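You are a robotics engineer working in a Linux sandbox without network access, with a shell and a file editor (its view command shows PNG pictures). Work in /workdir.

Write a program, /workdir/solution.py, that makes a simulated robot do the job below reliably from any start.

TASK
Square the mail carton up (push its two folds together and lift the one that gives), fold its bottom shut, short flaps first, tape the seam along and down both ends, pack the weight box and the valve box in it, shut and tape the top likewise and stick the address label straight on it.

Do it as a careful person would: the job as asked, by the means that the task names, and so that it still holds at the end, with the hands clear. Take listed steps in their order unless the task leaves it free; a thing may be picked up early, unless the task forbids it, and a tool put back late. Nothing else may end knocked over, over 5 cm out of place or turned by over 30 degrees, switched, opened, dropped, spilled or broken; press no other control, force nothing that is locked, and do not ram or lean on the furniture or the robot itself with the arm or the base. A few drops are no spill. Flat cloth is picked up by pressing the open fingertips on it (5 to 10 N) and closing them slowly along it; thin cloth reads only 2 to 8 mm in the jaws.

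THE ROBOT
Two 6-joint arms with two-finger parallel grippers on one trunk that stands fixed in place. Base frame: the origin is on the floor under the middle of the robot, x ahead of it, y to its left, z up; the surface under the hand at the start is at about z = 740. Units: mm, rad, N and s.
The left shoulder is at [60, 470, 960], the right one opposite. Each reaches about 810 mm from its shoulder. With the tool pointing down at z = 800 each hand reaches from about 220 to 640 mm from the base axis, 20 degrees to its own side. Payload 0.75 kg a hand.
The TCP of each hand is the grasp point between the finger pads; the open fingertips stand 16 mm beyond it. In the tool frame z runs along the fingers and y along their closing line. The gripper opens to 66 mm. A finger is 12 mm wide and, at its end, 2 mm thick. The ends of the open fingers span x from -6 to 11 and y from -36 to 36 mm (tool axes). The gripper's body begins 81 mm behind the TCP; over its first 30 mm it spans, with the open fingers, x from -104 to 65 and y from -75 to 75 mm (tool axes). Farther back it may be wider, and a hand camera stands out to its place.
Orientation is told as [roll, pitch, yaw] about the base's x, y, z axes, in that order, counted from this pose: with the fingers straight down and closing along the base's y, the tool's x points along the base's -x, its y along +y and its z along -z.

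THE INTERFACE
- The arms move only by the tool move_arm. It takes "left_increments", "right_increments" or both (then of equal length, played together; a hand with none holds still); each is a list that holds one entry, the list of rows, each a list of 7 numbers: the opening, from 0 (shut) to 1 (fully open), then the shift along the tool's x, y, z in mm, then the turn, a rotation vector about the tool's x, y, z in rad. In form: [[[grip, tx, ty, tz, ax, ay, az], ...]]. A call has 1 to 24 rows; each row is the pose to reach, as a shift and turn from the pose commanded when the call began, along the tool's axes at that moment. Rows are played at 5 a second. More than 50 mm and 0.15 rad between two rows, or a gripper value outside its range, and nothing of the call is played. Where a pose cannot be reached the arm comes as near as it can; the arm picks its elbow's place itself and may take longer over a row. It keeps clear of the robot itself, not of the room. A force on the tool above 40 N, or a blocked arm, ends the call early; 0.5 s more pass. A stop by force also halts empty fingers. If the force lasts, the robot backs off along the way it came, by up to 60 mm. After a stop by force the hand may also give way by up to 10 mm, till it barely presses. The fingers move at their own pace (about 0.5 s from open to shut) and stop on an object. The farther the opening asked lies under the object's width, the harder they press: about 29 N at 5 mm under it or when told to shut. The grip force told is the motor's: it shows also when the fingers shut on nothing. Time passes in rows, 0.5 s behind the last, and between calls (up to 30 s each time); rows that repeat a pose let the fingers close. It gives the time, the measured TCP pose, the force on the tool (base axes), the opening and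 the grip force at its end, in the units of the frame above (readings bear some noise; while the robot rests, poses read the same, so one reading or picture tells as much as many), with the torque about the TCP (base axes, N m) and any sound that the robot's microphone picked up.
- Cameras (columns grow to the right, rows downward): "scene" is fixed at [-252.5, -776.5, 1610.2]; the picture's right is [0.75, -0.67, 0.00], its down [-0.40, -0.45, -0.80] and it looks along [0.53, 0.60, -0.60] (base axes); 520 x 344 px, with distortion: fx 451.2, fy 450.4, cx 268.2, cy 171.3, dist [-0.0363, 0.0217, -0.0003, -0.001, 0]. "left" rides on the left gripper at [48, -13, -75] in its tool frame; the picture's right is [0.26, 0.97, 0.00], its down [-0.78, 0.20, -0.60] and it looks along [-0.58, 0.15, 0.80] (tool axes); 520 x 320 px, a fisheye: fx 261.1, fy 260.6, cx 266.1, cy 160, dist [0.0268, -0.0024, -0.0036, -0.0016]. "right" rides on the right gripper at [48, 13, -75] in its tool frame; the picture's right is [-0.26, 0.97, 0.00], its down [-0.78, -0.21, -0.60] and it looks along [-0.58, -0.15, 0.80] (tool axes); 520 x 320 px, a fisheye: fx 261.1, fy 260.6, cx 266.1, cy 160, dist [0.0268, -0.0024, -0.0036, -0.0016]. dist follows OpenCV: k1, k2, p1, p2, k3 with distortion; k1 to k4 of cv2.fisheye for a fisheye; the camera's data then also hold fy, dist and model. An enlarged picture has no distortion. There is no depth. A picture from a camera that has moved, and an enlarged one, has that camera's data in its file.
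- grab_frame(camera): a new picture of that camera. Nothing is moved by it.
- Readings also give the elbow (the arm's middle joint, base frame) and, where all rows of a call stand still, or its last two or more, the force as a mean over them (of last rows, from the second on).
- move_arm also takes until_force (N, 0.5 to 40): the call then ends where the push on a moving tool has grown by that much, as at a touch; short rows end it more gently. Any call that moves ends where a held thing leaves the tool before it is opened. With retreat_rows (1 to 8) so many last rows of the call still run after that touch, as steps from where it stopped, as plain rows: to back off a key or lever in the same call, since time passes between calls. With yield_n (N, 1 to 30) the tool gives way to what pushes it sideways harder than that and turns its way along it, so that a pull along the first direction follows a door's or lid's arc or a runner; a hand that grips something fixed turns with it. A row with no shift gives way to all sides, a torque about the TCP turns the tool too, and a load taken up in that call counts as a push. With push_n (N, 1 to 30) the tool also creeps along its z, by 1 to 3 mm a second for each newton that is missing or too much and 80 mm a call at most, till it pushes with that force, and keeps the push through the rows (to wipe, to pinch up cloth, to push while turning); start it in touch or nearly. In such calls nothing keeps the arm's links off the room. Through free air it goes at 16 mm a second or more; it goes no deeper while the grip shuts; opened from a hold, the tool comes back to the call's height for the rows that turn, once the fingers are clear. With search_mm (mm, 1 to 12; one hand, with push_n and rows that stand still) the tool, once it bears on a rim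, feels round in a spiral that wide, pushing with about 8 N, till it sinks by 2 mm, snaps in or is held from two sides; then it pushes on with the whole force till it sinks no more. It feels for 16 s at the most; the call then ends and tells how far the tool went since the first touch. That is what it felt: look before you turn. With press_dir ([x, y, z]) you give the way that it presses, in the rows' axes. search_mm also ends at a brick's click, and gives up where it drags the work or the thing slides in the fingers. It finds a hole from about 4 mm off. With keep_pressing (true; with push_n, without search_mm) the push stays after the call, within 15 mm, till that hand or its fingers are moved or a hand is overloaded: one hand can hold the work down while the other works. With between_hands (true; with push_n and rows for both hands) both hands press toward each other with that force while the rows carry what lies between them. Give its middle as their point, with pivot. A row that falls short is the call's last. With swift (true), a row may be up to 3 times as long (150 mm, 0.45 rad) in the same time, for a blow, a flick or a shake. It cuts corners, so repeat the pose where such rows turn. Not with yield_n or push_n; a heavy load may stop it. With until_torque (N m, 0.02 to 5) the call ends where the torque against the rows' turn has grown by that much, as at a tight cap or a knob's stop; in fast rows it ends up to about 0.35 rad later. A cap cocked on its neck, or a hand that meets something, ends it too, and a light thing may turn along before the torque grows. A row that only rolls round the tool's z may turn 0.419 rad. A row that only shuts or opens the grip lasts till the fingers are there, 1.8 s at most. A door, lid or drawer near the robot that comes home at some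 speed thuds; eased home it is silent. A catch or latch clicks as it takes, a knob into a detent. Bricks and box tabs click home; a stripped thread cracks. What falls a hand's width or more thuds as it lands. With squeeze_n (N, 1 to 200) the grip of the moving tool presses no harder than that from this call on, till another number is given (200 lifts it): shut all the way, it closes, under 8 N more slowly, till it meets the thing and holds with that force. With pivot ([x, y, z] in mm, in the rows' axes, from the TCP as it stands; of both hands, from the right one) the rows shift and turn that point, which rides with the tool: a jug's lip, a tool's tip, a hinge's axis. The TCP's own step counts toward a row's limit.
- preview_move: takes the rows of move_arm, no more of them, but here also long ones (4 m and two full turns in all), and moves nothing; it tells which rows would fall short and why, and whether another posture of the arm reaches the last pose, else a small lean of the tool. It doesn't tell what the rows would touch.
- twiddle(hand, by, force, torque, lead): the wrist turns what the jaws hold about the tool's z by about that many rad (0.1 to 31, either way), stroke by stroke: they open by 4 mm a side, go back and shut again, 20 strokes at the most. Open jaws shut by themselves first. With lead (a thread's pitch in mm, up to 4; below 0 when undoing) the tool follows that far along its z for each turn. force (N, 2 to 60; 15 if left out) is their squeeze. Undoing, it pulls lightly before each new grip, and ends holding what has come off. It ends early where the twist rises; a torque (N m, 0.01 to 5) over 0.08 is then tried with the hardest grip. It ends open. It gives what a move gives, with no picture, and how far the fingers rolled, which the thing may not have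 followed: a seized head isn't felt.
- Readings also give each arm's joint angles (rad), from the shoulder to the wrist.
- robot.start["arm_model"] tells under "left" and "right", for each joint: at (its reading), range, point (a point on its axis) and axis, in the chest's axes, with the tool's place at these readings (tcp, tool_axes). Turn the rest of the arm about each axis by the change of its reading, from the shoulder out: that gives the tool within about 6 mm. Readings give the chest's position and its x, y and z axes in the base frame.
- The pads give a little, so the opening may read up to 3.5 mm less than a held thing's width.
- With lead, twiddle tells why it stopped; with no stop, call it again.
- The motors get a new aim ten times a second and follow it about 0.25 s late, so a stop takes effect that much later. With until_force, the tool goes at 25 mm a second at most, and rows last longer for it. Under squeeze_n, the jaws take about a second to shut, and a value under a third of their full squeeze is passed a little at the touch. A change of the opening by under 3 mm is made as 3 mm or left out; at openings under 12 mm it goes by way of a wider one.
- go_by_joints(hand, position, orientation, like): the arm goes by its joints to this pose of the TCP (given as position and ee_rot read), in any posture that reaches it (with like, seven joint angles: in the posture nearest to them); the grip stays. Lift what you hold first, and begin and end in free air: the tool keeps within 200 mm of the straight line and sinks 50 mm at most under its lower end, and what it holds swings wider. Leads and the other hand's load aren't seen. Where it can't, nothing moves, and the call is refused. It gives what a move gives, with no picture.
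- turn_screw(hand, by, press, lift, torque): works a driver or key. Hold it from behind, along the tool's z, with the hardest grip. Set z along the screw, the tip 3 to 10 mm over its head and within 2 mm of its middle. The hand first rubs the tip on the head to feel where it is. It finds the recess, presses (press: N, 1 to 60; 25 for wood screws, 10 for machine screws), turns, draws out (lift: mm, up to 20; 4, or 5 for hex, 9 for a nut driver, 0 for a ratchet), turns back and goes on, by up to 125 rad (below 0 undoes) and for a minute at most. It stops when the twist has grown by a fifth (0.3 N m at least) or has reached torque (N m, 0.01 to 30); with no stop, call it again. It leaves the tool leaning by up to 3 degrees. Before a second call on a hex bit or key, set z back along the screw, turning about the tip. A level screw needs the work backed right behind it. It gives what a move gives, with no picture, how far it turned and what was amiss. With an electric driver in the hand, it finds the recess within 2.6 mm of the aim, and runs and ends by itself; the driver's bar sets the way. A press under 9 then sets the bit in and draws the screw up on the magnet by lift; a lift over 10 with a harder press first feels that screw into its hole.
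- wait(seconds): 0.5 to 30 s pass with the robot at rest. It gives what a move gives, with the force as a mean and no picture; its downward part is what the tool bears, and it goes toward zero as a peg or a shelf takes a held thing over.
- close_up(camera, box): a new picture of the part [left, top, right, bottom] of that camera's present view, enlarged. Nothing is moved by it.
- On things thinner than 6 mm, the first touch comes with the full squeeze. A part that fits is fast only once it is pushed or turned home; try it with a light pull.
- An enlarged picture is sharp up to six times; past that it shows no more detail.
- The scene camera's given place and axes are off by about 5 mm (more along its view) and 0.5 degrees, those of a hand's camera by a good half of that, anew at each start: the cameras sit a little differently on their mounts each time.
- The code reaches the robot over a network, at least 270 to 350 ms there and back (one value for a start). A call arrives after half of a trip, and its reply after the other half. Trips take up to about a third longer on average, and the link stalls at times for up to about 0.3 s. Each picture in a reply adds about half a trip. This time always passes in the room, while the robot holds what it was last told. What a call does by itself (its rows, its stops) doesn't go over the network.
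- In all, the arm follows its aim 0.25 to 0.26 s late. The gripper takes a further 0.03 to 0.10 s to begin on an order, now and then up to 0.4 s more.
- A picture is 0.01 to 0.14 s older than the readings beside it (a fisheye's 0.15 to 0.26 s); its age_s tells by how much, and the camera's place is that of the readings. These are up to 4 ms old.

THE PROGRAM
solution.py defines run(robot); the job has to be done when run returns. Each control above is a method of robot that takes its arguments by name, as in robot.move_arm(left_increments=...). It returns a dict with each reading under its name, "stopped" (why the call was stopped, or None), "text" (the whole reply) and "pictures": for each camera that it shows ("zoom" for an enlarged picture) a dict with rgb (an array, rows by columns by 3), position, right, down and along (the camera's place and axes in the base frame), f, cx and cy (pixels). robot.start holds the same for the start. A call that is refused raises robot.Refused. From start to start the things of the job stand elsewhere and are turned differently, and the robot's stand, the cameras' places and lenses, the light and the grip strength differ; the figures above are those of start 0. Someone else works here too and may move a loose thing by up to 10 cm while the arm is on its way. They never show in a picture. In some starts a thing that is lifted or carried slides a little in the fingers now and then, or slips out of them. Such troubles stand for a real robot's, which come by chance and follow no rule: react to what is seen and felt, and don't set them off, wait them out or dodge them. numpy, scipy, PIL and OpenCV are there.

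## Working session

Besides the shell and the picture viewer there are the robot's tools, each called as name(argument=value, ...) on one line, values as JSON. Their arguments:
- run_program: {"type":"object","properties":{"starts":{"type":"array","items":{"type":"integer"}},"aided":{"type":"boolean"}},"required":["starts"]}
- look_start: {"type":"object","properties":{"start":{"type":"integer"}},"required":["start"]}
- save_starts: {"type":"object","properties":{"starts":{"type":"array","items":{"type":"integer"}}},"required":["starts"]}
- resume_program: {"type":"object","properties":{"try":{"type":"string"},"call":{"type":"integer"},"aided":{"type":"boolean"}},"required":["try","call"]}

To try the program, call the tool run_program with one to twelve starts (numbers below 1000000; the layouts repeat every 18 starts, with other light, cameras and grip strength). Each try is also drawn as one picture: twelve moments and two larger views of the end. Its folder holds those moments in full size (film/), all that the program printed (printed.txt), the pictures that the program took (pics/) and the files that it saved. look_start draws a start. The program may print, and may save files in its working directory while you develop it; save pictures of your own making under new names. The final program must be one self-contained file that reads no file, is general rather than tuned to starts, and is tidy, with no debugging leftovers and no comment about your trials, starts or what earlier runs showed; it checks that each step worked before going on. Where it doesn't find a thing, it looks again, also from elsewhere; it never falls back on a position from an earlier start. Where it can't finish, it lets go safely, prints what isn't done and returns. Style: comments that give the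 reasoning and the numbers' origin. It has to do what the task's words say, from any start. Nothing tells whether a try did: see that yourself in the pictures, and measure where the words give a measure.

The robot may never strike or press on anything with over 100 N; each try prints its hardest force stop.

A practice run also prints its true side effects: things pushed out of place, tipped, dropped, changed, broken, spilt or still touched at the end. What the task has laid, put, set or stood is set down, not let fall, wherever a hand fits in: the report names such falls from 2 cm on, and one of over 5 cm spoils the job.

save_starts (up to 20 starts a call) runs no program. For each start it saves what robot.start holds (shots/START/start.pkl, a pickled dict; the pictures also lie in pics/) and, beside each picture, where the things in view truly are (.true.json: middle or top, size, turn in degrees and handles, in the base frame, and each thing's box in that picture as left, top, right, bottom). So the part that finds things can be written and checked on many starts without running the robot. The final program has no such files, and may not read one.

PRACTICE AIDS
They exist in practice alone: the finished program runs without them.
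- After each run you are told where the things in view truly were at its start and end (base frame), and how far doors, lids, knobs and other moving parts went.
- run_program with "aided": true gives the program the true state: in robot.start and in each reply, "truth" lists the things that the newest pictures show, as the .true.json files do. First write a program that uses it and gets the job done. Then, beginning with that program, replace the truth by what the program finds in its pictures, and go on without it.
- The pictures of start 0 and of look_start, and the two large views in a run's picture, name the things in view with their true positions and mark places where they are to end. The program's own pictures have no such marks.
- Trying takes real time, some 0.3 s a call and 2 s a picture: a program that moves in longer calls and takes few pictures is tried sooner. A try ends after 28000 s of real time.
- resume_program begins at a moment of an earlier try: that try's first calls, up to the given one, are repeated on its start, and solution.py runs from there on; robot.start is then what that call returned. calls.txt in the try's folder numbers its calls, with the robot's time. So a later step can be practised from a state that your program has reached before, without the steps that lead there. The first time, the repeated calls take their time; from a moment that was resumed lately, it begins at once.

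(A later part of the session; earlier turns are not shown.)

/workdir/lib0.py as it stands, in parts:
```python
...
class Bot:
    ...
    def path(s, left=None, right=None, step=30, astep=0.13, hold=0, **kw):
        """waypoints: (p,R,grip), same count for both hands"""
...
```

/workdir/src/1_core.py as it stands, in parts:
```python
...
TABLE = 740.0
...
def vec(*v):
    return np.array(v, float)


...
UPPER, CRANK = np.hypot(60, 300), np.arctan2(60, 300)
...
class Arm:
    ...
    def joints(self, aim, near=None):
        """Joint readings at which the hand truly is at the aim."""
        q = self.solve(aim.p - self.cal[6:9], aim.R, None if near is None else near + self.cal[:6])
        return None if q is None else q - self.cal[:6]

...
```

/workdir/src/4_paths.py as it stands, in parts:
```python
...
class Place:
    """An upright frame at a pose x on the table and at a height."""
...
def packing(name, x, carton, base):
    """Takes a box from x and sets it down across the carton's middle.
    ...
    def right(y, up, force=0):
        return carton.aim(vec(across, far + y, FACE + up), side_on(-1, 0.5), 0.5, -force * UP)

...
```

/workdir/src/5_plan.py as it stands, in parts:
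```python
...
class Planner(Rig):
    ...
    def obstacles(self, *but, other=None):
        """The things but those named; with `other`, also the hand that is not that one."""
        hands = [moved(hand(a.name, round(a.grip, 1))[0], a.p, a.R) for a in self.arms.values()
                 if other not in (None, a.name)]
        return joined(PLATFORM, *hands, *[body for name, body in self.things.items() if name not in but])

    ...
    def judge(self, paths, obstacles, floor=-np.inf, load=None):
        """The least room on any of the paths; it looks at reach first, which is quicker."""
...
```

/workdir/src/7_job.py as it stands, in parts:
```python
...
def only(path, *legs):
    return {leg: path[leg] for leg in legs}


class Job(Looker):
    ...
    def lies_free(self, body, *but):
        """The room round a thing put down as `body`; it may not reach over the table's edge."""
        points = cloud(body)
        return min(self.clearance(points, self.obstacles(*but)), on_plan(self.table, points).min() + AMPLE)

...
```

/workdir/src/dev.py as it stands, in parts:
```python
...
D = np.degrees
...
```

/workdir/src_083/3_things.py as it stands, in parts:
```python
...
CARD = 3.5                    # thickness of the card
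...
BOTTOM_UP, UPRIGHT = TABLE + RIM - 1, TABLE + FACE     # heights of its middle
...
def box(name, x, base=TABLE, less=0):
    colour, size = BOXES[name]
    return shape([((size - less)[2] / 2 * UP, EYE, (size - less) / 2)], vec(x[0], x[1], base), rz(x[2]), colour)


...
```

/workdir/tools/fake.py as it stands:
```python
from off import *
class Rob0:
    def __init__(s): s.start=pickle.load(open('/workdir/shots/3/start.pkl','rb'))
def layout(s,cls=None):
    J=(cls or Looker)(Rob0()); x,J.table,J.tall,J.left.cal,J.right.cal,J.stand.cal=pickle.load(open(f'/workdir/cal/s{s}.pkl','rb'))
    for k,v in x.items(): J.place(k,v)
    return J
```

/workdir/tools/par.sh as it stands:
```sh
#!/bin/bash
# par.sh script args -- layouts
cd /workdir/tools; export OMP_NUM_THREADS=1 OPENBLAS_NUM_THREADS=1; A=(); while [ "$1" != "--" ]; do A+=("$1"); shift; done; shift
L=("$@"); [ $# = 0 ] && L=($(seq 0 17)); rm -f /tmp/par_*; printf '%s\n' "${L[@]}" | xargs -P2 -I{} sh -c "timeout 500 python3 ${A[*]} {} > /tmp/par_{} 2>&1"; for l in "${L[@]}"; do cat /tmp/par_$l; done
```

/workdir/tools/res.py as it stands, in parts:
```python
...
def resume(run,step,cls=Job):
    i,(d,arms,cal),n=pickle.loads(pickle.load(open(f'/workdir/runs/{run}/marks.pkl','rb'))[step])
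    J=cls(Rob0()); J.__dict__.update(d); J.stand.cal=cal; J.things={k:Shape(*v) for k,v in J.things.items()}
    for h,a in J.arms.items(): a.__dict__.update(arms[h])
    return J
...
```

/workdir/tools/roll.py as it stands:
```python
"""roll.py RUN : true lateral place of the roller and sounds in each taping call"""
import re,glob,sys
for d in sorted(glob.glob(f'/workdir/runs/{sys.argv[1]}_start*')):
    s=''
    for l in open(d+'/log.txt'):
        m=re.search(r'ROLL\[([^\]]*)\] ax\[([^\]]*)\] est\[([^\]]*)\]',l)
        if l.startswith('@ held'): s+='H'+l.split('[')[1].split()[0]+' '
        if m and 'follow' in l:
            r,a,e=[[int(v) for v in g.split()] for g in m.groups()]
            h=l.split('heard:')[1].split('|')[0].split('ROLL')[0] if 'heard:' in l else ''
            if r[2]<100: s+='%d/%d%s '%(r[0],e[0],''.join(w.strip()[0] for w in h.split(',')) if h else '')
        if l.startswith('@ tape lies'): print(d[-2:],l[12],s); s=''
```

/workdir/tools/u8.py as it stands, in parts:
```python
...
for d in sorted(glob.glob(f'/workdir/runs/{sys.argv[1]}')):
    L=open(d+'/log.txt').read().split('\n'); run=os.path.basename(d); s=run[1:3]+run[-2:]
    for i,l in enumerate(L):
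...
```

```bash
cd /workdir; grep -H "STOPPED" runs/08[4-7]_start*/log.txt | sed 's/runs\///; s/\/log.txt//; s/STOPPED stopped in//; s/the force on the tool passed its limit at/FORCE/' | cut -c1-200; grep -H "@ TROUBLE" runs/087_start*/log.txt | cut -c1-150
```

```text
084_start40:864 1998 take_gun:371/follow:31 r[439 -532 815] e[0 0 0] F[2 0 1] g0.0  row 8 (right hand): the held thing left the tool; the commanded pose is now the
085_start44:217 555 take_gun:371/follow:31 r[411 -629 891] e[0 0 0] F[-1 0 0] g0.0  row 18 (right hand): the held thing left the tool; the commanded pose is now th | K[403 -208 876] y35 t90 bb86 bt-0 
085_start47:482 1114 take_gun:371/follow:31 r[414 -606 921] e[0 0 0] F[1 -2 0] g0.6  row 21 (right hand): the held thing left the tool; the commanded pose is now th | K[402 -212 876] y31 t90 bb89 bt-1
085_start50:659 1448 put_back:586/lay_gun:384 r[501 -543 1025] e[0 0 0] F[-1 0 -1] g0.0 heard: snap, thud  row 17 (right hand): the held thing left the tool; the commanded pose is now th
086_start40:262 593 take_gun:371/follow:31 r[423 -554 875] e[0 0 0] F[-1 1 -1] g0.0  row 16 (right hand): the held thing left the tool; the commanded pose is now th | K[409 -200 876] y34 t90 bb89 bt0 
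086_start44:499 1161 take_gun:371/follow:31 r[416 -626 898] e[0 0 0] F[0 1 0] g0.0  row 19 (right hand): the held thing left the tool; the commanded pose is now th | K[397 -198 792] y28 t90 bb90 bt88 
086_start50:319 755 take_gun:371/follow:31 r[411 -565 822] e[0 0 0] F[0 -1 0] g0.0  row 8 (right hand): the held thing left the tool; the commanded pose is now the
086_start50:533 1187 take_gun:371/follow:31 r[399 -582 912] e[0 0 0] F[0 2 -1] g0.0  row 20 (right hand): the held thing left the tool; the commanded pose is now th | K[397 -196 792] y22 t90 bb90 bt-2
086_start54:289 682 seal:456/tape:436 r[542 -439 1124] e[0 0 0] F[-3 -1 -3] g0.0 heard: thud  row 20 (right hand): the held thing left the tool; the commanded pose is now th
087_start40:396 912 put_inside:159/follow:32 r[340 48 778] e[0 0 0] F[-8 -15 -4] g54.4  row 7 (right hand): FORCE 40 N (the reading
087_start40:424 966 put_inside:159/follow:32 r[337 45 775] e[0 0 0] F[-6 -12 -3] g54.4  row 7 (right hand): FORCE 40 N (the reading
087_start40:456 1027 put_inside:159/follow:32 r[333 47 774] e[0 0 0] F[-1 0 -4] g54.4  row 6 (right hand): the arm was blocked; the commanded pose is now the measured
087_start40:484 1082 put_inside:159/follow:32 r[333 41 778] e[0 0 0] F[-5 -12 -3] g54.4  row 7 (right hand): FORCE 40 N (the reading
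087_start40:515 1140 put_inside:159/follow:32 r[333 47 780] e[0 0 0] F[-7 -12 -3] g54.4  row 7 (right hand): FORCE 40 N (the reading
runs/087_start40/log.txt:@ TROUBLE an arm was stopped on its way ['pack:136', 'put_inside:159', 'follow:32', 'move:-1272', 'play:-1310', 'go_on:-1304'
runs/087_start40/log.txt:@ TROUBLE an arm was stopped on its way ['pack:136', 'put_inside:159', 'follow:32', 'move:-1272', 'play:-1310', 'go_on:-1304'
runs/087_start40/log.txt:@ TROUBLE an arm was stopped on its way ['pack:136', 'put_inside:159', 'follow:32', 'move:-1272', 'play:-1310', 'go_on:-1304'
runs/087_start40/log.txt:@ TROUBLE an arm was stopped on its way ['pack:136', 'put_inside:159', 'follow:32', 'move:-1272', 'play:-1310', 'go_on:-1304'
runs/087_start40/log.txt:@ TROUBLE an arm was stopped on its way ['pack:136', 'put_inside:159', 'follow:32', 'move:-1272', 'play:-1310', 'go_on:-1304'
runs/087_start58/log.txt:@ TROUBLE the weight box has moved ['clear_boxes:132', 'carry:110', 'take_box:66', 'close_in:49', 'glance:-46'] 
runs/087_start63/log.txt:@ TROUBLE the carton did not slide along ['lay_out:267', 'check:-1540'] 
runs/087_start63/log.txt:@ TROUBLE the weight box has moved ['pack:136', 'put_inside:158', 'take_box:66', 'close_in:49', 'glance:-46'] 
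runs/087_start63/log.txt:@ TROUBLE the tape did not take all along ['seal:464', 'check:-1540'] 
runs/087_start67/log.txt:@ TROUBLE the valve box has moved ['clear_boxes:132', 'carry:110', 'take_box:66', 'close_in:49', 'glance:-46'] 
```

```bash
cd /workdir; python3 tools/roll.py 087 2>&1 | cut -c1-220 | tail -30; cd tools; python3 u8.py '087_start*' 2>&1 | cut -c1-200 | tail -40
```

```text
40 T H57.5 -1/5 1/6rr 0/8r 0/5rr -2/4 -2/6rr -4/8rr -5/6rrr -7/4rr -8/3 -6/4 -1/4r 2/7r 1/5 
44 T H52.1 4/4 7/7rr 6/7 0/6rr 0/6 -2/5rr -1/8rr -1/5rrr -2/4rr -1/2 -1/3 3/2r 4/4r 10/3s 
44 T H54. 4/6 1/4rsrsrr 0/5 -5/0rr -5/0 -7/1rr -7/5rr -5/5rrr -3/6rr 0/6 0/6 2/6r 1/7rsr -2/2rs 
57 T H52.7 
57 T H52.4 5/7 1/2rsrsr 2/7 -5/1rr -5/0 -7/1rr -8/5rr -8/4rrr -8/3rr -4/4 -5/4 0/5r 0/4rsr 4/5rs 
58 T H55. 
58 T H51.3 2/3 0/2rsrsr 1/6 0/4rrr 0/4 -4/4rr -7/7rr -6/7rrr -8/7rr -9/4 -8/4 -2/4r -1/6rsr 1/6s 
59 T H53.7 
59 T H52.3 1/4 2/4rr 3/6 -2/3rr -1/2 -4/1rr -4/5rrr -4/7rr -6/5rr -3/4 -4/5 -1/6r 1/6r 4/4srs 
60 T H51.9 10/5 10/5rr 9/6 10/6rrr 8/6 8/4rr 4/6rr 3/4rrr 6/3rr 5/0 6/1 5/-1r 6/2r 11/1s 
60 T H52.7 7/5 7/5rsrsr 10/8r 6/5rr 3/4 4/4rr -2/9rr 0/8rrr -2/4rr 1/2 2/3 2/5r 3/5rsr 6/4rs 
63 T H55.1 1/5 2/6rr 2/7 2/7rr 0/6 -2/6rr -1/9rr -2/6rr -2/5rrr -2/3 -3/2 4/4r 5/4r 6/4s 
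63 F H55.8 -1/6 -2/5rr -3/7 -2/6r -2/6 -12/0sr -7/6rrrr -7/7rr -6/5rr -6/4 -2/6r -3/5rrsr -4/5s 
63 T H54.7 9/12 9/12rsrsrr 7/13 6/9rr 5/10 5/10rr 5/15rr 4/13rrr 5/12rr 4/11 4/11 7/11r 6/10rsr 9/10rs 
67 T H52.7 
67 T H52. 0/3 5/5rr 4/8 1/5rr 3/5 1/4rr 1/8rrr -3/9rr -6/6rr -10/2 -7/4 -4/5r -4/5r -1/5srs 
8740 | T +100%:47/66 +100%:43/47 +100%:62/64
8744 | T +100%:34/63 +100%:47/49 +100%:60/62 | T +100%:37/67 +100%:32/34 +100%:62/64
8757 | T +100%:19/53 +100%:33/34 +100%:48/52 | T +100%:20/59 +100%:28/30 +100%:47/52
8758 | T +100%:26/56 +100%:44/46 +100%:55/59 | T +100%:25/57 +100%:30/34 +100%:58/59
8759 | T +100%:22/63 +100%:31/33 +100%:51/54 | T +100%:56/58 +100%:28/30 +100%:50/51
8760 | T +100%:33/68 +100%:36/38 +100%:60/62 | T +100%:35/66 +100%:32/36 +100%:59/61
8763 | T +100%:53/60 +100%:31/34 +100%:54/58 | F -100%:1/65 +100%:22/27 +100%:55/58 | T +100%:23/60 +100%:24/28 +100%:55/58
8767 | T +100%:53/65 +100%:30/32 +100%:54/57 | T +100%:24/64 +100%:25/27 +100%:55/56
```

```bash
cd /workdir; sed -n 286,346p src/7_job.py; cat tools/dd.sh; cat tools/ed.py
```

```text
        for lower in np.arange(0, 7, 2) + (0, -2, 1, -3, 2)[self.tries]:
            path = squaring(x, *option, lower)
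            self.follow(path, 'low', step=5)
            self.settle('right', within=1)
            self.follow(path, 'press', step=4)
            if self.span_error(x[3]) > -8:
                break
        for leg, angle in (('lift', 30), ('half', 60), ('open', 90)):
            try:
                self.follow(path, leg, step=7)
            except Trouble:       # the left arm's own friction can add up to a stop, so the leg's end is tried again
                self.move({name: aims[-1] for name, aims in path[leg].items()}, step=4)
            check(abs(self.span_error(max(np.radians(angle), x[3]))) < 8 + angle / 9, 'the fold did not give')
        check(self.right.p[2] > self.right.aim.p[2] + 3, 'the fingertip has slipped off the fold')
        self.trail = {}
        self.place('carton', (*Place(x, 0).at(0, -option[0], 0)[:2], x[2], np.pi / 2))
        self.follow(path, 'pin', step=3)
        self.follow(path, 'leave')
        self.rest('left')
        self.follow(path, 'over', step=10)
        for _ in range(2):        # the creases creep: held this long, they spring back by 44 degrees
            self.wait(24)
        self.follow(path, 'back', 'off', step=10)
        check(self.look('carton', *SIDE)[3] > 1.45, 'the carton did not stay square')

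    def stand_up(self):
        x = self.look('carton', *SIDE) if self.tries else self.x['carton']
        goal = self.station('bottom short', partial(standing_up, x))[0]
        self.handle(lambda x: standing_up(x, goal), goal, BOTTOM_UP)

    def turn_over(self):
        x = self.look('carton', *SIDE)
        goal, room = self.station('top short and seal', lambda goal: turning(x, goal, (0, 1)))
        if room < 10:
            goal = self.station('top short', lambda goal: turning(x, goal, (0, 1)))[0]
        self.handle(lambda x: turning(x, goal, (0, 1)), goal, UPRIGHT)

    # ------------------------------------------------------------------------ the flaps

    def fold(self, path, what):
        self.approach(path)
        self.glance('carton', *SIDE)
        self.follow(path, 'near')
        self.settle(*SIDE)
        self.mark(*SIDE)
        self.follow(path, 'fold', step=7)
        self.arrived(14, f'the {what} flaps did not fold')
        self.trail = {}

    def fold_short(self, end):
        path = folding_short(self.bring(end + ' short'))
        self.fold(path, 'short')
        self.wait(12)             # after this long they spring back no less
        self.follow(path, 'back', 'off', step=12)
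        self.place('carton', np.r_[self.x['carton'][:4], 1.6, self.x['carton'][5:]])

    def spread(self):
        path = spreading(self.bring('top short'), 45 + 5 * self.tries)
        self.fold(path, 'long')
        self.wait(4)
        self.follow(path, 'off', step=12)
cd /workdir; bash tools/par.sh dry2.py 17 -- ${@:-0 1 2 3 4 5 6 7 8 9 10 11 12 13 14 15 16 17} > /tmp/dry.txt 2>&1
grep -o "^L *[0-9]*\|[a-z]:[a-zT ]*=[-0-9]*@[a-z_]*\|TROUBLE.*\|Error.*\|eye[^]]*\]\|gun\[[^]]*\]\|U>[^ ]*" /tmp/dry.txt | tr '\n' ' ' | sed 's/L /\nL/g' | tr -s ' '
def sub(p,*pairs):
    p='/workdir/src/'+p; s=open(p).read()
    for a,b in zip(pairs[::2],pairs[1::2]):
        assert s.count(a)==1,(p,a,s.count(a)); s=s.replace(a,b)
    open(p,'w').write(s)
def between(p,a,b,new):
    p='/workdir/src/'+p; s=open(p).read(); assert s.count(a)==1,(a,s.count(a)); i=s.index(a); j=s.index(b,i+1) if b else len(s)
    open(p,'w').write(s[:i]+new+s[j:])
```

```bash
cd /workdir; sed -n 299,420p src/4_paths.py; grep -n -i -A3 "gun\|ROLLER\|HANDLE\|HUB" src/3_things.py | head -60
```

```text
# The gun is too heavy to hold level by friction. It is picked with the hand upright and then let
# pivot in the jaws until its handle rests against the housing; GUN_HELD is how it then sits:
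# the tilt between hand and gun, and the TCP's x, y and z in the gun's frame.
GUN_PICK = vec(0, -42, -17.6, 2)
GUN_HELD = vec(0.92, -51, -17.9, -3.7)
ROLL = 7          # N on the roller; tape takes from about 4 N on


def gun_in_hand(held):
    """The gun's origin and axes in the tool frame."""
    R = (ry(-held[0]) @ rx(np.pi)).T
    return -R @ held[1:4], R


def gun_lifting(x, skew=0):
    """The hand may be a little askew; the jaws then turn the gun along."""
    def at(up, grip, tilt=0):
        R = rz(skew) @ ry(-tilt) @ rx(np.pi)
        return {'right': [Place(x, GUN_Z + up).aim(GUN_PICK[1:], R, grip, tip=ZERO)]}

    return {'above': at(110, 0.9), 'near': at(35, 0.9), 'grip': at(0, 0.9),
            'lift': chained(at(25, 0), at(60, 0, 0.25), at(100, 0, 0.5), at(150, 0, 0.75))}


def taping(carton, held=GUN_HELD, tipped=0.95):
    """Rolls tape up the near end wall, along the seam and down the far one, 60 mm on each wall.

    The roller would catch on the edges, so it is lifted round them and pressed on only once it
    has landed. A press across the gun pries the jaws, so it leans towards each wall as far as the
    table and the arm's reach allow; `tipped` by less than 0.9, its blade would meet the far one.
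    Halfway, when the tape holds the flaps, the left hand makes way and pins the carton beside the seam.
    """
    origin, axes = gun_in_hand(held)
    wall, top = END + ROLLER_R, FACE + ROLLER_R

    def roller(y, z, lean, push_y=0, push_z=0):
        # Under the press the gun leans 2 degrees sideways, and from 5 on it topples in the jaws.
        R = rx(-lean) @ ry(-0.035) @ np.array([[0, 0, -1], [0, -1, 0], [-1, 0, 0]])
        push = vec(0, push_y, push_z + 2)         # the gun's weight comes to 2 N at the roller
        give = 3 * (push @ R[:, 1]) * R[:, 1] + 0.3 * push       # mm a newton, of the jaws and of the card
        return carton.aim(vec(0, y, z) + give, R @ axes.T, 0, push, origin + axes @ ROLLER)

    def seam(*ys):
        return [roller(y, top, np.interp(y, (-112, -40, 114), (-0.5, 0, 0.75)), 0, -ROLL - 2) for y in ys]

    def pin(up, force=0):
        return carton.aim(vec(70, 70 + up / 3, FACE + 2 + up), ry(0.7) @ side_on(1, 0.7), 0, -force * UP)

    return {'show': {'right': [roller(-240, 15, 0)]},
            'near': {'right': [roller(-160, 5, -0.82)]},
            'up': {'right': [roller(-wall, 5, -0.82), roller(-wall, 5, -0.82, ROLL), roller(-wall, 42, -0.82, ROLL)]},
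            'land': {'right': [roller(-wall - 4, 42, -0.82), roller(-wall - 2, top + 12, -0.65),
                               roller(-112, top + 12, -0.5), roller(-112, top, -0.5), *seam(-106, -91, -76)]},
            'start': {'right': seam(-58, -40)},
            'pin': {'left': [carton.aim(vec(0, 45, FACE + 30), side_on(1, 0.85), 1), pin(25), pin(0), pin(0, HOLD)]},
            'along': {'right': seam(-14, 12, 38, 64, 90, 115)},
            'over': {'right': [roller(115, top, 0.75), roller(124, top + 3, 0.8), roller(wall, top - 3, 0.85),
                               roller(wall + 4, 50, tipped), roller(wall + 4, 39, tipped)]},
            'press': {'right': [roller(wall, 39, tipped), roller(wall, 39, tipped, -ROLL)]},
            'down': {'right': [roller(wall, -1, tipped, -ROLL)]},
            'cut': {'right': [roller(wall, -1, 0.75, -5), roller(wall + 3, -1, 0.62, -5), roller(155, 0, 0.6),
                              roller(155, 40, 0.4), roller(150, 110, 0.2)]},
            'off': {'left': [pin(0), pin(60)], 'right': [roller(100, 130, 0), roller(-150, 130, 0)]}}


def label_aim(edge, point, pitch, skew, grip):
    """The left hand with its fingertips at a point in the frame of the label's free edge."""
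    return edge.aim(vec(*point), ry(pitch) @ pinching(skew), grip)


def peeling(x, skew):
    """Pinches the label's free end, the hand turned by `skew`, and draws it off back and up."""
    edge = Place((*Place(x, 0).at(-LABEL_HALF[0], 0, 0)[:2], x[2]), LABEL_Z)

    def at(grip, *points):
        return {'left': [label_aim(edge, (a, a * np.tan(skew) * (a < -30), z), 0.3, skew, grip) for a, z in points]}

    return {'above': at(0.4, (-40, 60)), 'near': at(0.4, (-20, 2)), 'grip': at(0.4, (PINCH, -3)),
            'lift': at(0, (16, 5), (10, 15), (0, 30), (-20, 60), (-25, 130))}


def labelling(carton, across, skew, deeper=0, aside=0):
    """Lays the label lengthwise on the flap at `across`, its drooping far end first.

    The right hand presses that end and the middle on, the left one lets go, and the right one
    presses the last third. It dabs, since a wipe would drag the carton along.
    """
    far = -LABEL_HALF[0]
    edge = Place((*carton.at(across, far, 0)[:2], carton.yaw - np.pi / 2), carton.p[2] + FACE + 7)

    def left(grip, *points):
        return [label_aim(edge, (deeper - y, aside, z), 0.45, skew, grip) for y, z in points]

    def right(y, up, force=0):
        return carton.aim(vec(across, far + y, FACE + up), side_on(-1, 0.5), 0.5, -force * UP)

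    return {'above': {'left': left(0, (70, 110))},
            'lay': {'left': left(0, (70, 62), (78, 50), (88, 30), (93, 12))},
            'come': {'right': [right(19, 80)]},
            'press': {'right': [right(19, 15), right(19, 0), right(19, 0, 8)]},
            'half': {'left': left(0, (93, 3)), 'right': [right(57, 0, 8)]},
            'open': {'left': left(0.2, (93, 8))},
            'out': {'left': left(0.2, (130, 22), (200, 90))},
            'dab': {'right': [right(57, 0), right(57, 14), right(97, 14), right(97, 0), right(97, 0, 8)]},
            'off': {'right': [right(97, 0), right(97, 60), right(-60, 120)]}}


111:# The tape gun's frame: x towards its nose, z along the roller's axis, up as it lies.
112:GUN_Z = TABLE + 29
113:ROLLER = vec(141, -50.5, 0)           # the roller's middle
114:ROLLER_R = 12
115:HANDLE = ((-88, -17, 0), EYE, (62.5, 10, 13.5))
116:HUB = [((36, 10.5, 25), rz(a), (36, 7.2, 0.5)) for a in np.arange(8) * np.pi / 8]      # a disc
117:GUN_RED = shape([HANDLE] + HUB, ZERO, EYE, 'red')
118:GUN_BULK = shape([HANDLE, ((120, -38, 0), EYE, (33, 25, 29))]
119-                 + [((37, 10, 0), rz(a), (53, 22, 29)) for a in np.arange(4) * np.pi / 4], ZERO, EYE)
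120-
121-
122:def gun(x, part=GUN_RED):
123:    return moved(part, vec(x[0], x[1], GUN_Z), rz(x[2]))
124-
125-
126-PLATFORM = shape([((0, 0, 805), EYE, (181, 700, 34))], ZERO, EYE)      # the robot's own, with its margin
```

```bash
cd /workdir; cat src/6_look.py
```

```text
# ---------------------------------------------------------------------------- the looking

# Postures to survey the table from. Two of each arm look along its own side. The others are spread
# so that their pictures of the flat carton fix the arm's offsets to about 1.5 mm at the fingertips.
SURVEY = {
    'left': [(-0.08, -0.03, 1.66, -0.6, 1.52, -1.55), (-0.67, 0.19, 1.37, -0.51, 1.26, -2.08),
             (-0.96, 0.65, 1.15, -0.33, 0.49, -1.96), (-1.3, 0.66, 0.83, 0.32, 1.83, -1.08),
             (-1.46, 0.78, 1.06, 0.94, 1.06, 0.06), (-1.16, -0.15, 2.29, 0.59, 0.54, -0.83),
             (-0.51, 0.43, 1.68, -0.98, 1.27, -0.19), (-0.82, 0.79, 0.95, -0.75, 1.56, 1.01),
             (-0.78, 0.22, 2.02, -1.25, 0.48, 1.38)],
    'right': [(-0.55, -0.79, 2.49, 0.64, 0.98, -2.17), (0.4, 0.35, 1.75, 0.75, 1.72, -1.4),
              (1.18, 0.47, 1.37, -0.57, 1.35, -0.66), (1.39, -0.2, 2.41, -1.25, 0.89, -1.99),
              (0.78, 0.4, 1.54, -0.43, 1.66, 1.2), (-0.11, 0.12, 2.0, 0.2, 1.52, -0.02),
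              (-0.52, -0.52, 2.38, 1.01, 1.27, 0.62), (-0.07, -0.1, 1.74, 0.59, 1.6, 1.42),
              (-0.61, 0.22, 1.33, 0.49, 1.95, 0.99)]}
ANYWHERE = vec(50, 50, 0.3)       # spread of a pose that the pictures alone are to settle
SEEN = {'carton': flat, 'weight box': partial(box_seen, 'weight box'), 'valve box': partial(box_seen, 'valve box'),
        'label': label, 'tape gun': gun}


class Looker(Planner):
    """Finds the things and keeps their poses in self.x."""

    def __init__(self, robot):
        super().__init__(robot)
        self.stand = Stand()
        self.first = {name: View(picture, self.arms.get(name, self.stand))
                      for name, picture in robot.start['pictures'].items()}
        self.x = {}
        self.views = []           # those of the last look
        self.height = None        # of the carton's middle, once it stands
        self.tries = 0            # how often the present step has failed

    def view(self, camera):
        picture = self.take(self.robot.grab_frame(camera=camera))['pictures'][camera]
        return View(picture, self.arms.get(camera, self.stand))

    def close_up(self, point, radius):
        uv = self.first['scene'].pixels(point + radius * np.vstack([EYE, -EYE]))[0]
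        size = vec(*self.first['scene'].hue.shape[1::-1])
        box = np.r_[np.clip(uv.min(0) - 12, 0, size - 60), np.clip(uv.max(0) + 12, 60, size)]
        return View(self.robot.close_up(camera='scene', box=[int(v) for v in box])['pictures']['zoom'], self.stand)

    def model(self, name):
        if name != 'carton':
            return SEEN[name]
        return partial(standing, height=self.height) if self.height else lying

    def place(self, name, x):
        self.x[name] = x = vec(*x)
        if name == 'carton':
            self.things[name] = solid(self.model(name)(x), x[2])
        else:
            self.things[name] = box(name, x) if name in BOXES else feeder(x) if name == 'label' else gun(x, GUN_BULK)

    def survey(self):
        for name in SIDE:
            self.swing(name, [REST[name]], 1)
        views = [self.view('scene')]
        for name, postures in SURVEY.items():
            for q in postures:
                self.swing(name, [vec(*q) + (0.06 * self.tries, 0, 0, 0, 0, 0)], 1)
                views.append(self.view(name))
            self.swing(name, [REST[name]], 1)
        self.calibrate(views + [self.view('scene')])

    def calibrate(self, views):
        """Fits the offsets of arms and cameras together with the things, and maps the table."""
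        change = np.linalg.norm(cv2.GaussianBlur(views[0].hue - views[-1].hue, (0, 0), 1.5), axis=2)
        check(cv2.erode(np.uint8(change > 0.15), np.ones((3, 3))).sum() < 600, 'something moved during the survey')
        x = {}

        def together(start, gates):
            def model(v):
                self.left.cal, self.right.cal, self.stand.cal = np.split(v[:36], (15, 30))
                return [SEEN[name](pose) for name, pose in zip(x, v[36:].reshape(-1, 3))]

            poses = np.concatenate(list(x.values()))
            spread = np.r_[Arm.SPREAD, Arm.SPREAD, Stand.SPREAD, np.tile(ANYWHERE, len(x))]
            found = fit(views, model, np.r_[np.zeros(36), poses], spread, np.r_[start, poses], gates)
            x.update(zip(list(x), found.x[36:].reshape(-1, 3)))
            check(found.points > 1500 and found.wrong < 0.06, 'the pictures of the table disagree')
            return found.x[:36]

        self.left.cal, self.right.cal, self.stand.cal = np.split(np.zeros(36), (15, 30))
        x['carton'] = search(views, flat, np.arange(-0.8, 1, 0.08), around(vec(420, -100), 300))
        offsets = together(np.zeros(36), (40, 30, 24, 16, 10, 6, 4, 3, 3))
        beside = (depth(footprint(flat(x['carton']), PLAN[0, 0], PLAN.shape[:2])) < -15) & (PLAN[..., 0] < 720)
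        left = PLAN[..., 1] > x['carton'][1]
        half_turn = np.arange(-1.5, 1.6, 0.1)
        for name in ('weight box', 'valve box', 'label', 'tape gun'):
            start = search(views, SEEN[name], half_turn, beside & (~left if name == 'tape gun' else left))
            found = find(views, SEEN[name], [start], ANYWHERE)
            check(sure(found), f'the {name} is not to be seen')
            x[name] = found.x
        together(offsets, (6, 4, 3, 3))
        for name, pose in x.items():
            self.place(name, np.r_[pose, 0.035] if name == 'carton' else pose)
        # The table is where two views show it or a known thing lies; behind that stands the easel.
        known = np.any([footprint(body, PLAN[0, 0], PLAN.shape[:2]) for body in self.things.values()], 0)
        seen = np.uint8((votes(views, 'table', TABLE) >= 2) | known)
        seen = filled(cv2.morphologyEx(seen, cv2.MORPH_CLOSE, np.ones((9, 9)), borderValue=0))
        self.table = depth(seen)
        self.tall = -depth(~seen & (PLAN[..., 0] > 560))

    def outlook(self, name, point, away, bearing=None):
        """Brings a hand's camera to look down at a point from `away` mm; each new try, from elsewhere."""
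        arm, lens = self.arms[name], self.first[name]
        bearing = np.arctan2(*(point - arm.shoulder)[1::-1]) if bearing is None else bearing
        obstacles = self.obstacles(other=name)

        def aim(option):
            R = rz(bearing + option[0]) @ ry(-option[1]) @ DOWN
            return Aim(point - R @ (lens.origin + away * lens.axes[:, 2]), R, 1)

        wanted = 0.5 * np.sin(2.1 * self.tries)
        option, room = best(product(np.arange(-5, 6) * 0.25, (-0.15, 0, 0.15, 0.3, 0.45, 0.6)),
                            lambda option, floor: self.rehearse(name, [aim(option)], obstacles, None, floor)[0],
                            lambda option: 4 * abs(option[0] - wanted) + 6 * abs(option[1]))
        if room > 5:
            self.travel(name, aim(option))

    def locate(self, name, hands, guesses=()):
        """Fits a thing, about where it was, to new pictures from the hands and the scene camera."""
        x = self.x[name]
        point, radius = bounds(self.model(name)(x))
        self.views = [self.view(hand_name) for hand_name in hands] + [self.close_up(point, radius + 60)]
        spread = np.r_[ANYWHERE, (0.06, 0.1, 0.4, 0.4) if self.height else (0.4,)][:len(x)]
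        return find(self.views, self.model(name), [x, *guesses], spread)

    def look(self, name, *hands, stay=()):
        """Finds a thing anew, from outlooks of some hands and from where others `stay`."""
        x = self.x[name]
        point, radius = bounds(self.model(name)(x))
        for hand_name in hands:
            self.outlook(hand_name, point, 200 + radius)
        # Card springs back by more or less than expected, so several angles are tried.
        guesses = {3: [], 4: [np.r_[x[:3], a] for a in (0.035, 0.5, 1, 1.5)],
                   7: [np.r_[x[:5], a, a] for a in (-0.4, 0, 0.9, 1.55)]}[len(x)]
        found = self.locate(name, hands + stay, guesses)
        check(sure(found), f'the {name} is not to be seen')
        self.place(name, found.x)
        return self.x[name]

    def glance(self, name, *hands):
        """A last look from where the hands are, since someone may have moved the thing.

        Such pictures may show little of it, so they count as far as they are sure: against 1.5 mm
        and 1 degree for what was known before.
        """
        x, found = self.x[name], self.locate(name, hands)
        change = found.x - x
        check(found.points > 40 and found.wrong < 0.2, f'the {name} is not to be seen')
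        if np.linalg.norm(change[:2]) > 12 or abs(change[2]) > 0.12:
            self.place(name, found.x)
            raise Trouble(f'the {name} has moved')
        self.place(name, x + change / (1 + (found.sigma / np.r_[1.5, 1.5, [0.017] * (len(x) - 2)]) ** 2))
        return self.x[name]

    def lies_inside(self, name):
        """Whether a box's colour shows in the open carton. Its top covers 0.12 or more of the places tested."""
        carton = Place(self.x['carton'], TABLE + 60)
        self.outlook('right', carton.p, 300)
        view = self.view('right')
        places = np.array([carton.at(x, y, 0) for x, y in product(range(-70, 71, 10), range(-90, 91, 10))])
        return view.sample(view.mask[BOXES[name][0]], places).mean() > 0.04

    def tape_lies(self):
        """Whether the strip is unbroken along the seam and for 50 mm down each end wall."""
        carton = Place(self.x['carton'], self.height)
        for name, side in SIDE.items():
            self.outlook(name, carton.at(0, side * END, FACE), 240, self.x['carton'][2] - side * np.pi / 2)
        carton = Place(self.look('carton', stay=tuple(SIDE)), self.height)
        seam = [carton.at(0, y, FACE) for y in np.arange(8 - END, END - 8)]
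        walls = [tape_shade(view, [carton.at(0, side * END, FACE - z) for z in range(8, 53)], carton)
                 for view, side in zip(self.views, SIDE.values())]
        # On a wall, the other strip may leave but 4 mm of a gap to be seen.
        return (unbroken(np.fmin(*(tape_shade(view, seam, carton) for view in self.views[:2])), 8)
                and all(unbroken(shade, 2) for shade in walls))


def tape_shade(view, line, carton):
    """By how much the log ratio of blue to green on a line differs from that of the card beside it.

    Tape gives -0.16 or less. Where a hand hides the card, there is no number.
    """
    def ratio(*across):
        points = np.vstack([line + x * carton.R[:, 0] for x in across])
        blue, light = (view.sample(view.hue[..., k], points).reshape(len(across), -1) for k in (1, 2))
        return np.where((blue < -0.15) | (light > 0.53), blue, np.nan).mean(0)

    return ratio(-14, -7, 0, 7, 14) - np.fmax(ratio(-44, -39, -34), ratio(34, 39, 44))


def unbroken(shade, gap):
    """Whether a line is mostly in view and has no pale stretch of `gap` mm."""
    seen = shade[np.isfinite(shade)]
    if len(seen) < 0.6 * len(shade):
        return False
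    pale = seen > np.minimum(-0.08, 0.6 * median_filter(seen, 15))
    return np.convolve(pale, np.ones(gap)).max() < gap
```

```bash
cd /workdir; cat tools/res.py | head -40; sed -n 1,60p tools/dry2.py
```

```text
import sys; sys.path.insert(0,'/workdir/tools')
from fake import *
def resume(run,step,cls=Job):
    i,(d,arms,cal),n=pickle.loads(pickle.load(open(f'/workdir/runs/{run}/marks.pkl','rb'))[step])
    J=cls(Rob0()); J.__dict__.update(d); J.stand.cal=cal; J.things={k:Shape(*v) for k,v in J.things.items()}
    for h,a in J.arms.items(): a.__dict__.update(arms[h])
    return J
if __name__=='__main__':
    class S(Job):
        def swing(s,name,way,grip):
            print(name,D(s.arms[name].q).round(),[D(q).round() for q in way]); raise SystemExit
    J=resume('073_start10',4,S); print(D(J.right.q).round()); J.stand_up()
"""dry2.py layouts... : kinematic dry run with perfect vision"""
from fake import *
import traceback
class KRob:
    Refused=KeyError
    def __init__(s): s.start=Rob0().start
class Dry(Job):
    n=0; rows=0
    def play(s,tracks,**o):
        s.n+=1+len(next(iter(tracks.values())))//24; s.rows+=len(next(iter(tracks.values())))
        for k,pts in enumerate(zip(*tracks.values())):
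            for h,(q,g,f) in zip(tracks,pts):
                a=s.arms[h]; a.q=a.now=q; a.grip=g; a.push=f
            if k%2 and k<len(tracks[h])-1: continue
            H={h:moved(hand(h,round(a.grip,1))[0],a.p,a.R) for h,a in s.arms.items()}
            for h in tracks:
                a=s.arms[h]; o='left' if h=='right' else 'right'; P=hand(h,round(a.grip,1))[1]
                if h in s.loads and s.where[0] in 'ta': P=np.vstack([P,s.loads[h].points])
                P=a.p+P@a.R.T; pts_=s.arms[o].chain(s.arms[o].q)[3]; F=np.linspace(pts_[2],pts_[3],8)
                d={'hand':distance(P,H[o]),'fore':np.linalg.norm(P[:,None]-F,axis=2).min()-35,'plat':distance(P,PLATFORM),'slack':slack(a.q),'easel':s.clearance(P,PLATFORM) }
                if d['easel']==d['plat']: del d['easel']
                if s.where=='travel': del d['slack']
                for n_,b in s.things.items():
                    if s.where=='travel' or n_!='carton' and not (n_ in BOXES and n_==s.cur) and not (n_=='tape gun' and 'gun' in s.where) and not (n_=='label' and 'label' in s.where): d[n_+('T' if s.where=='travel' else '')]=distance(P,b)
                for n_,v in d.items():
                    key=h[0]+':'+n_
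                    if v<s.worst.get(key,(6,))[0]: s.worst[key]=(v,s.where)
    def move(s,*a,**k):
        s.where=[f.name for f in traceback.extract_stack() if f.filename=='src' and f.name not in('follow','fold')][-1]; return Job.move(s,*a,**k)
    def swing(s,*a): s.where='travel'; return Job.swing(s,*a)
    def wait(s,t): s.rows+=5*t
    def view(s,c): s.rows+=5
    def close_up(s,*a): s.rows+=5
    def holds(s,*a): pass
    def holds_gun(s): pass
    def gun_held(s): return GUN_HELD
    def tape_lies(s):
        c=Place(s.x['carton'],s.height)
        for h,k in SIDE.items():
            s.outlook(h,c.at(0,k*END,FACE),240,s.x['carton'][2]-k*np.pi/2); s.note.append('eye%s'%c.local(s.arms[h].point(s.first[h].origin)).astype(int))
        return True
    def label_in_hand(s): s.outlook('right',s.left.point(),260); return s.skew,0,0
    def lies_inside(s,name): s.outlook('right',Place(s.x['carton'],TABLE+60).p,300); return True
    def check_label(s): s.look('carton',*SIDE)
    def take_box(s,name,*a): s.cur=name; return Job.take_box(s,name,*a)
    def look(s,name,*hands,stay=()):
        x=s.x[name]; points=corners(s.model(name)(x)).reshape(-1,3); point,radius=(points.min(0)+points.max(0))/2,np.ptp(points,axis=0).max()/2
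        for h in hands: s.outlook(h,point,200+radius)
        s.rows+=5*(len(hands+stay)+1); return x
    def glance(s,name,*hands): s.rows+=5*(len(hands)+1); return s.x[name]
    def flip(s,name,q): a=s.arms[name]; a.q=a.now=q
    def handle(s,plan,goal,h): s.note.append('%s>%d,%d,%d'%({UPRIGHT:'U',BOTTOM_UP:'B'}[h],*goal[:2],D(goal[2])+.5)); return Job.handle(s,plan,goal,h)
    def lay_gun(s,x): s.note.append('gun%s'%(x-s.home)[:2].astype(int)); return Job.lay_gun(s,x)
    def carry(s,name,plan,goal,room): k=plan.keywords; (room<11 or k['grasp'][0] or k['grasp'][3] or s.height) and s.note.append(name[0]+'%s g%s b%d u%d r%d'%((goal*(1,1,57.3)).astype(int),','.join('%.2g'%v for v in k['grasp']),k['back'],k['up'],room)); Job.carry(s,name,plan,goal,room)
_check=check
def check(ok,what):
    if not any(w in what for w in ('did not give','should be','did not take','slipped off','has caught')): _check(ok,what)
import off; off.check=check
_sq=squaring
def squaring(x,sh,le,h=0): off.OPT=(sh,le); return _sq(x,sh,le,h)
```

```bash
cd /workdir; cat > /tmp/q2.py <<'E'
import sys; sys.path.insert(0,'/workdir/tools')
from res import *
for run in sys.argv[1:]:
    J=resume(run,9)
    name='weight box'
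    carton=Place(J.x['carton'],UPRIGHT); base=TABLE+CARD
    print(run,J.x['carton'].round(2), 'cal',D(J.right.cal[:6]).round(1))
    def room(x):
        return J.judge([only(packing(name,x,carton,base),'above','grip','lift')],J.obstacles(name))
    out=[]
    for x,y,yaw in product(range(270,400,15),range(-30,100,15),(0,0.5,1)):
        p=vec(x,y,yaw); f=J.lies_free(box(name,p),name)
        if f<=12: continue
        r=room(p)
        if r<6: continue
        aim=packing(name,p,carton,base)['grip']['right'][0]; q=J.right.joints(aim)
        out.append((round(np.hypot(x-60,y+470)),x,y,yaw,round(r),round(f),round(q[2]-CRANK,2)))
    out.sort()
    for o in out[:12]: print('  ',*o)
E
python3 /tmp/q2.py 087_start40 087_start58 087_start67
```

```text
087_start40 [ 415.  -195.1    0.4    0.     0.    -0.4   -0.4] cal [ 0.1  0.4  0.1  0.3 -0.4  0.3]
   563 345 15 1 10 24 0.98
   570 360 15 0 16 32 0.81
   570 360 15 0.5 11 28 0.9
   576 345 30 1 20 16 0.89
   578 375 15 0 9 33 0.75
   583 360 30 0 20 32 0.69
   583 360 30 0.5 20 31 0.79
   583 360 30 1 17 36 0.83
   589 345 45 1 20 16 0.78
   591 375 30 0 20 47 0.62
   591 375 30 0.5 19 42 0.72
   591 375 30 1 11 41 0.76
087_start58 [ 406.2 -206.3    0.4    0.     0.    -0.5   -0.4] cal [-0.   0.2  0.2  0.3 -0.5  0.6]
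   558 360 0 0 9 32 0.91
   563 345 15 1 17 24 0.98
   570 360 15 0 20 32 0.81
   570 360 15 0.5 18 32 0.89
   570 360 15 1 11 40 0.92
   576 345 30 1 20 24 0.88
   578 375 15 0 17 42 0.74
   578 375 15 0.5 12 43 0.83
   583 360 30 0 20 32 0.69
   583 360 30 0.5 20 28 0.79
   583 360 30 1 20 40 0.83
   587 390 15 0 11 37 0.67
087_start67 [ 420.  -196.2    0.5    0.    -0.    -0.3   -0.4] cal [0.  0.  0.5 0.2 0.9 2.2]
   488 270 -30 0 17 29 1.34
   488 270 -30 0.5 13 23 1.4
   494 285 -30 0 10 32 1.31
   494 285 -30 0.5 6 38 1.37
   501 270 -15 0 17 29 1.27
   501 270 -15 0.5 15 23 1.33
   501 270 -15 1 12 33 1.36
   508 285 -15 0 20 44 1.23
   508 285 -15 0.5 20 38 1.3
   508 285 -15 1 11 42 1.33
   514 300 -15 0 17 39 1.2
   514 300 -15 0.5 13 53 1.27
```

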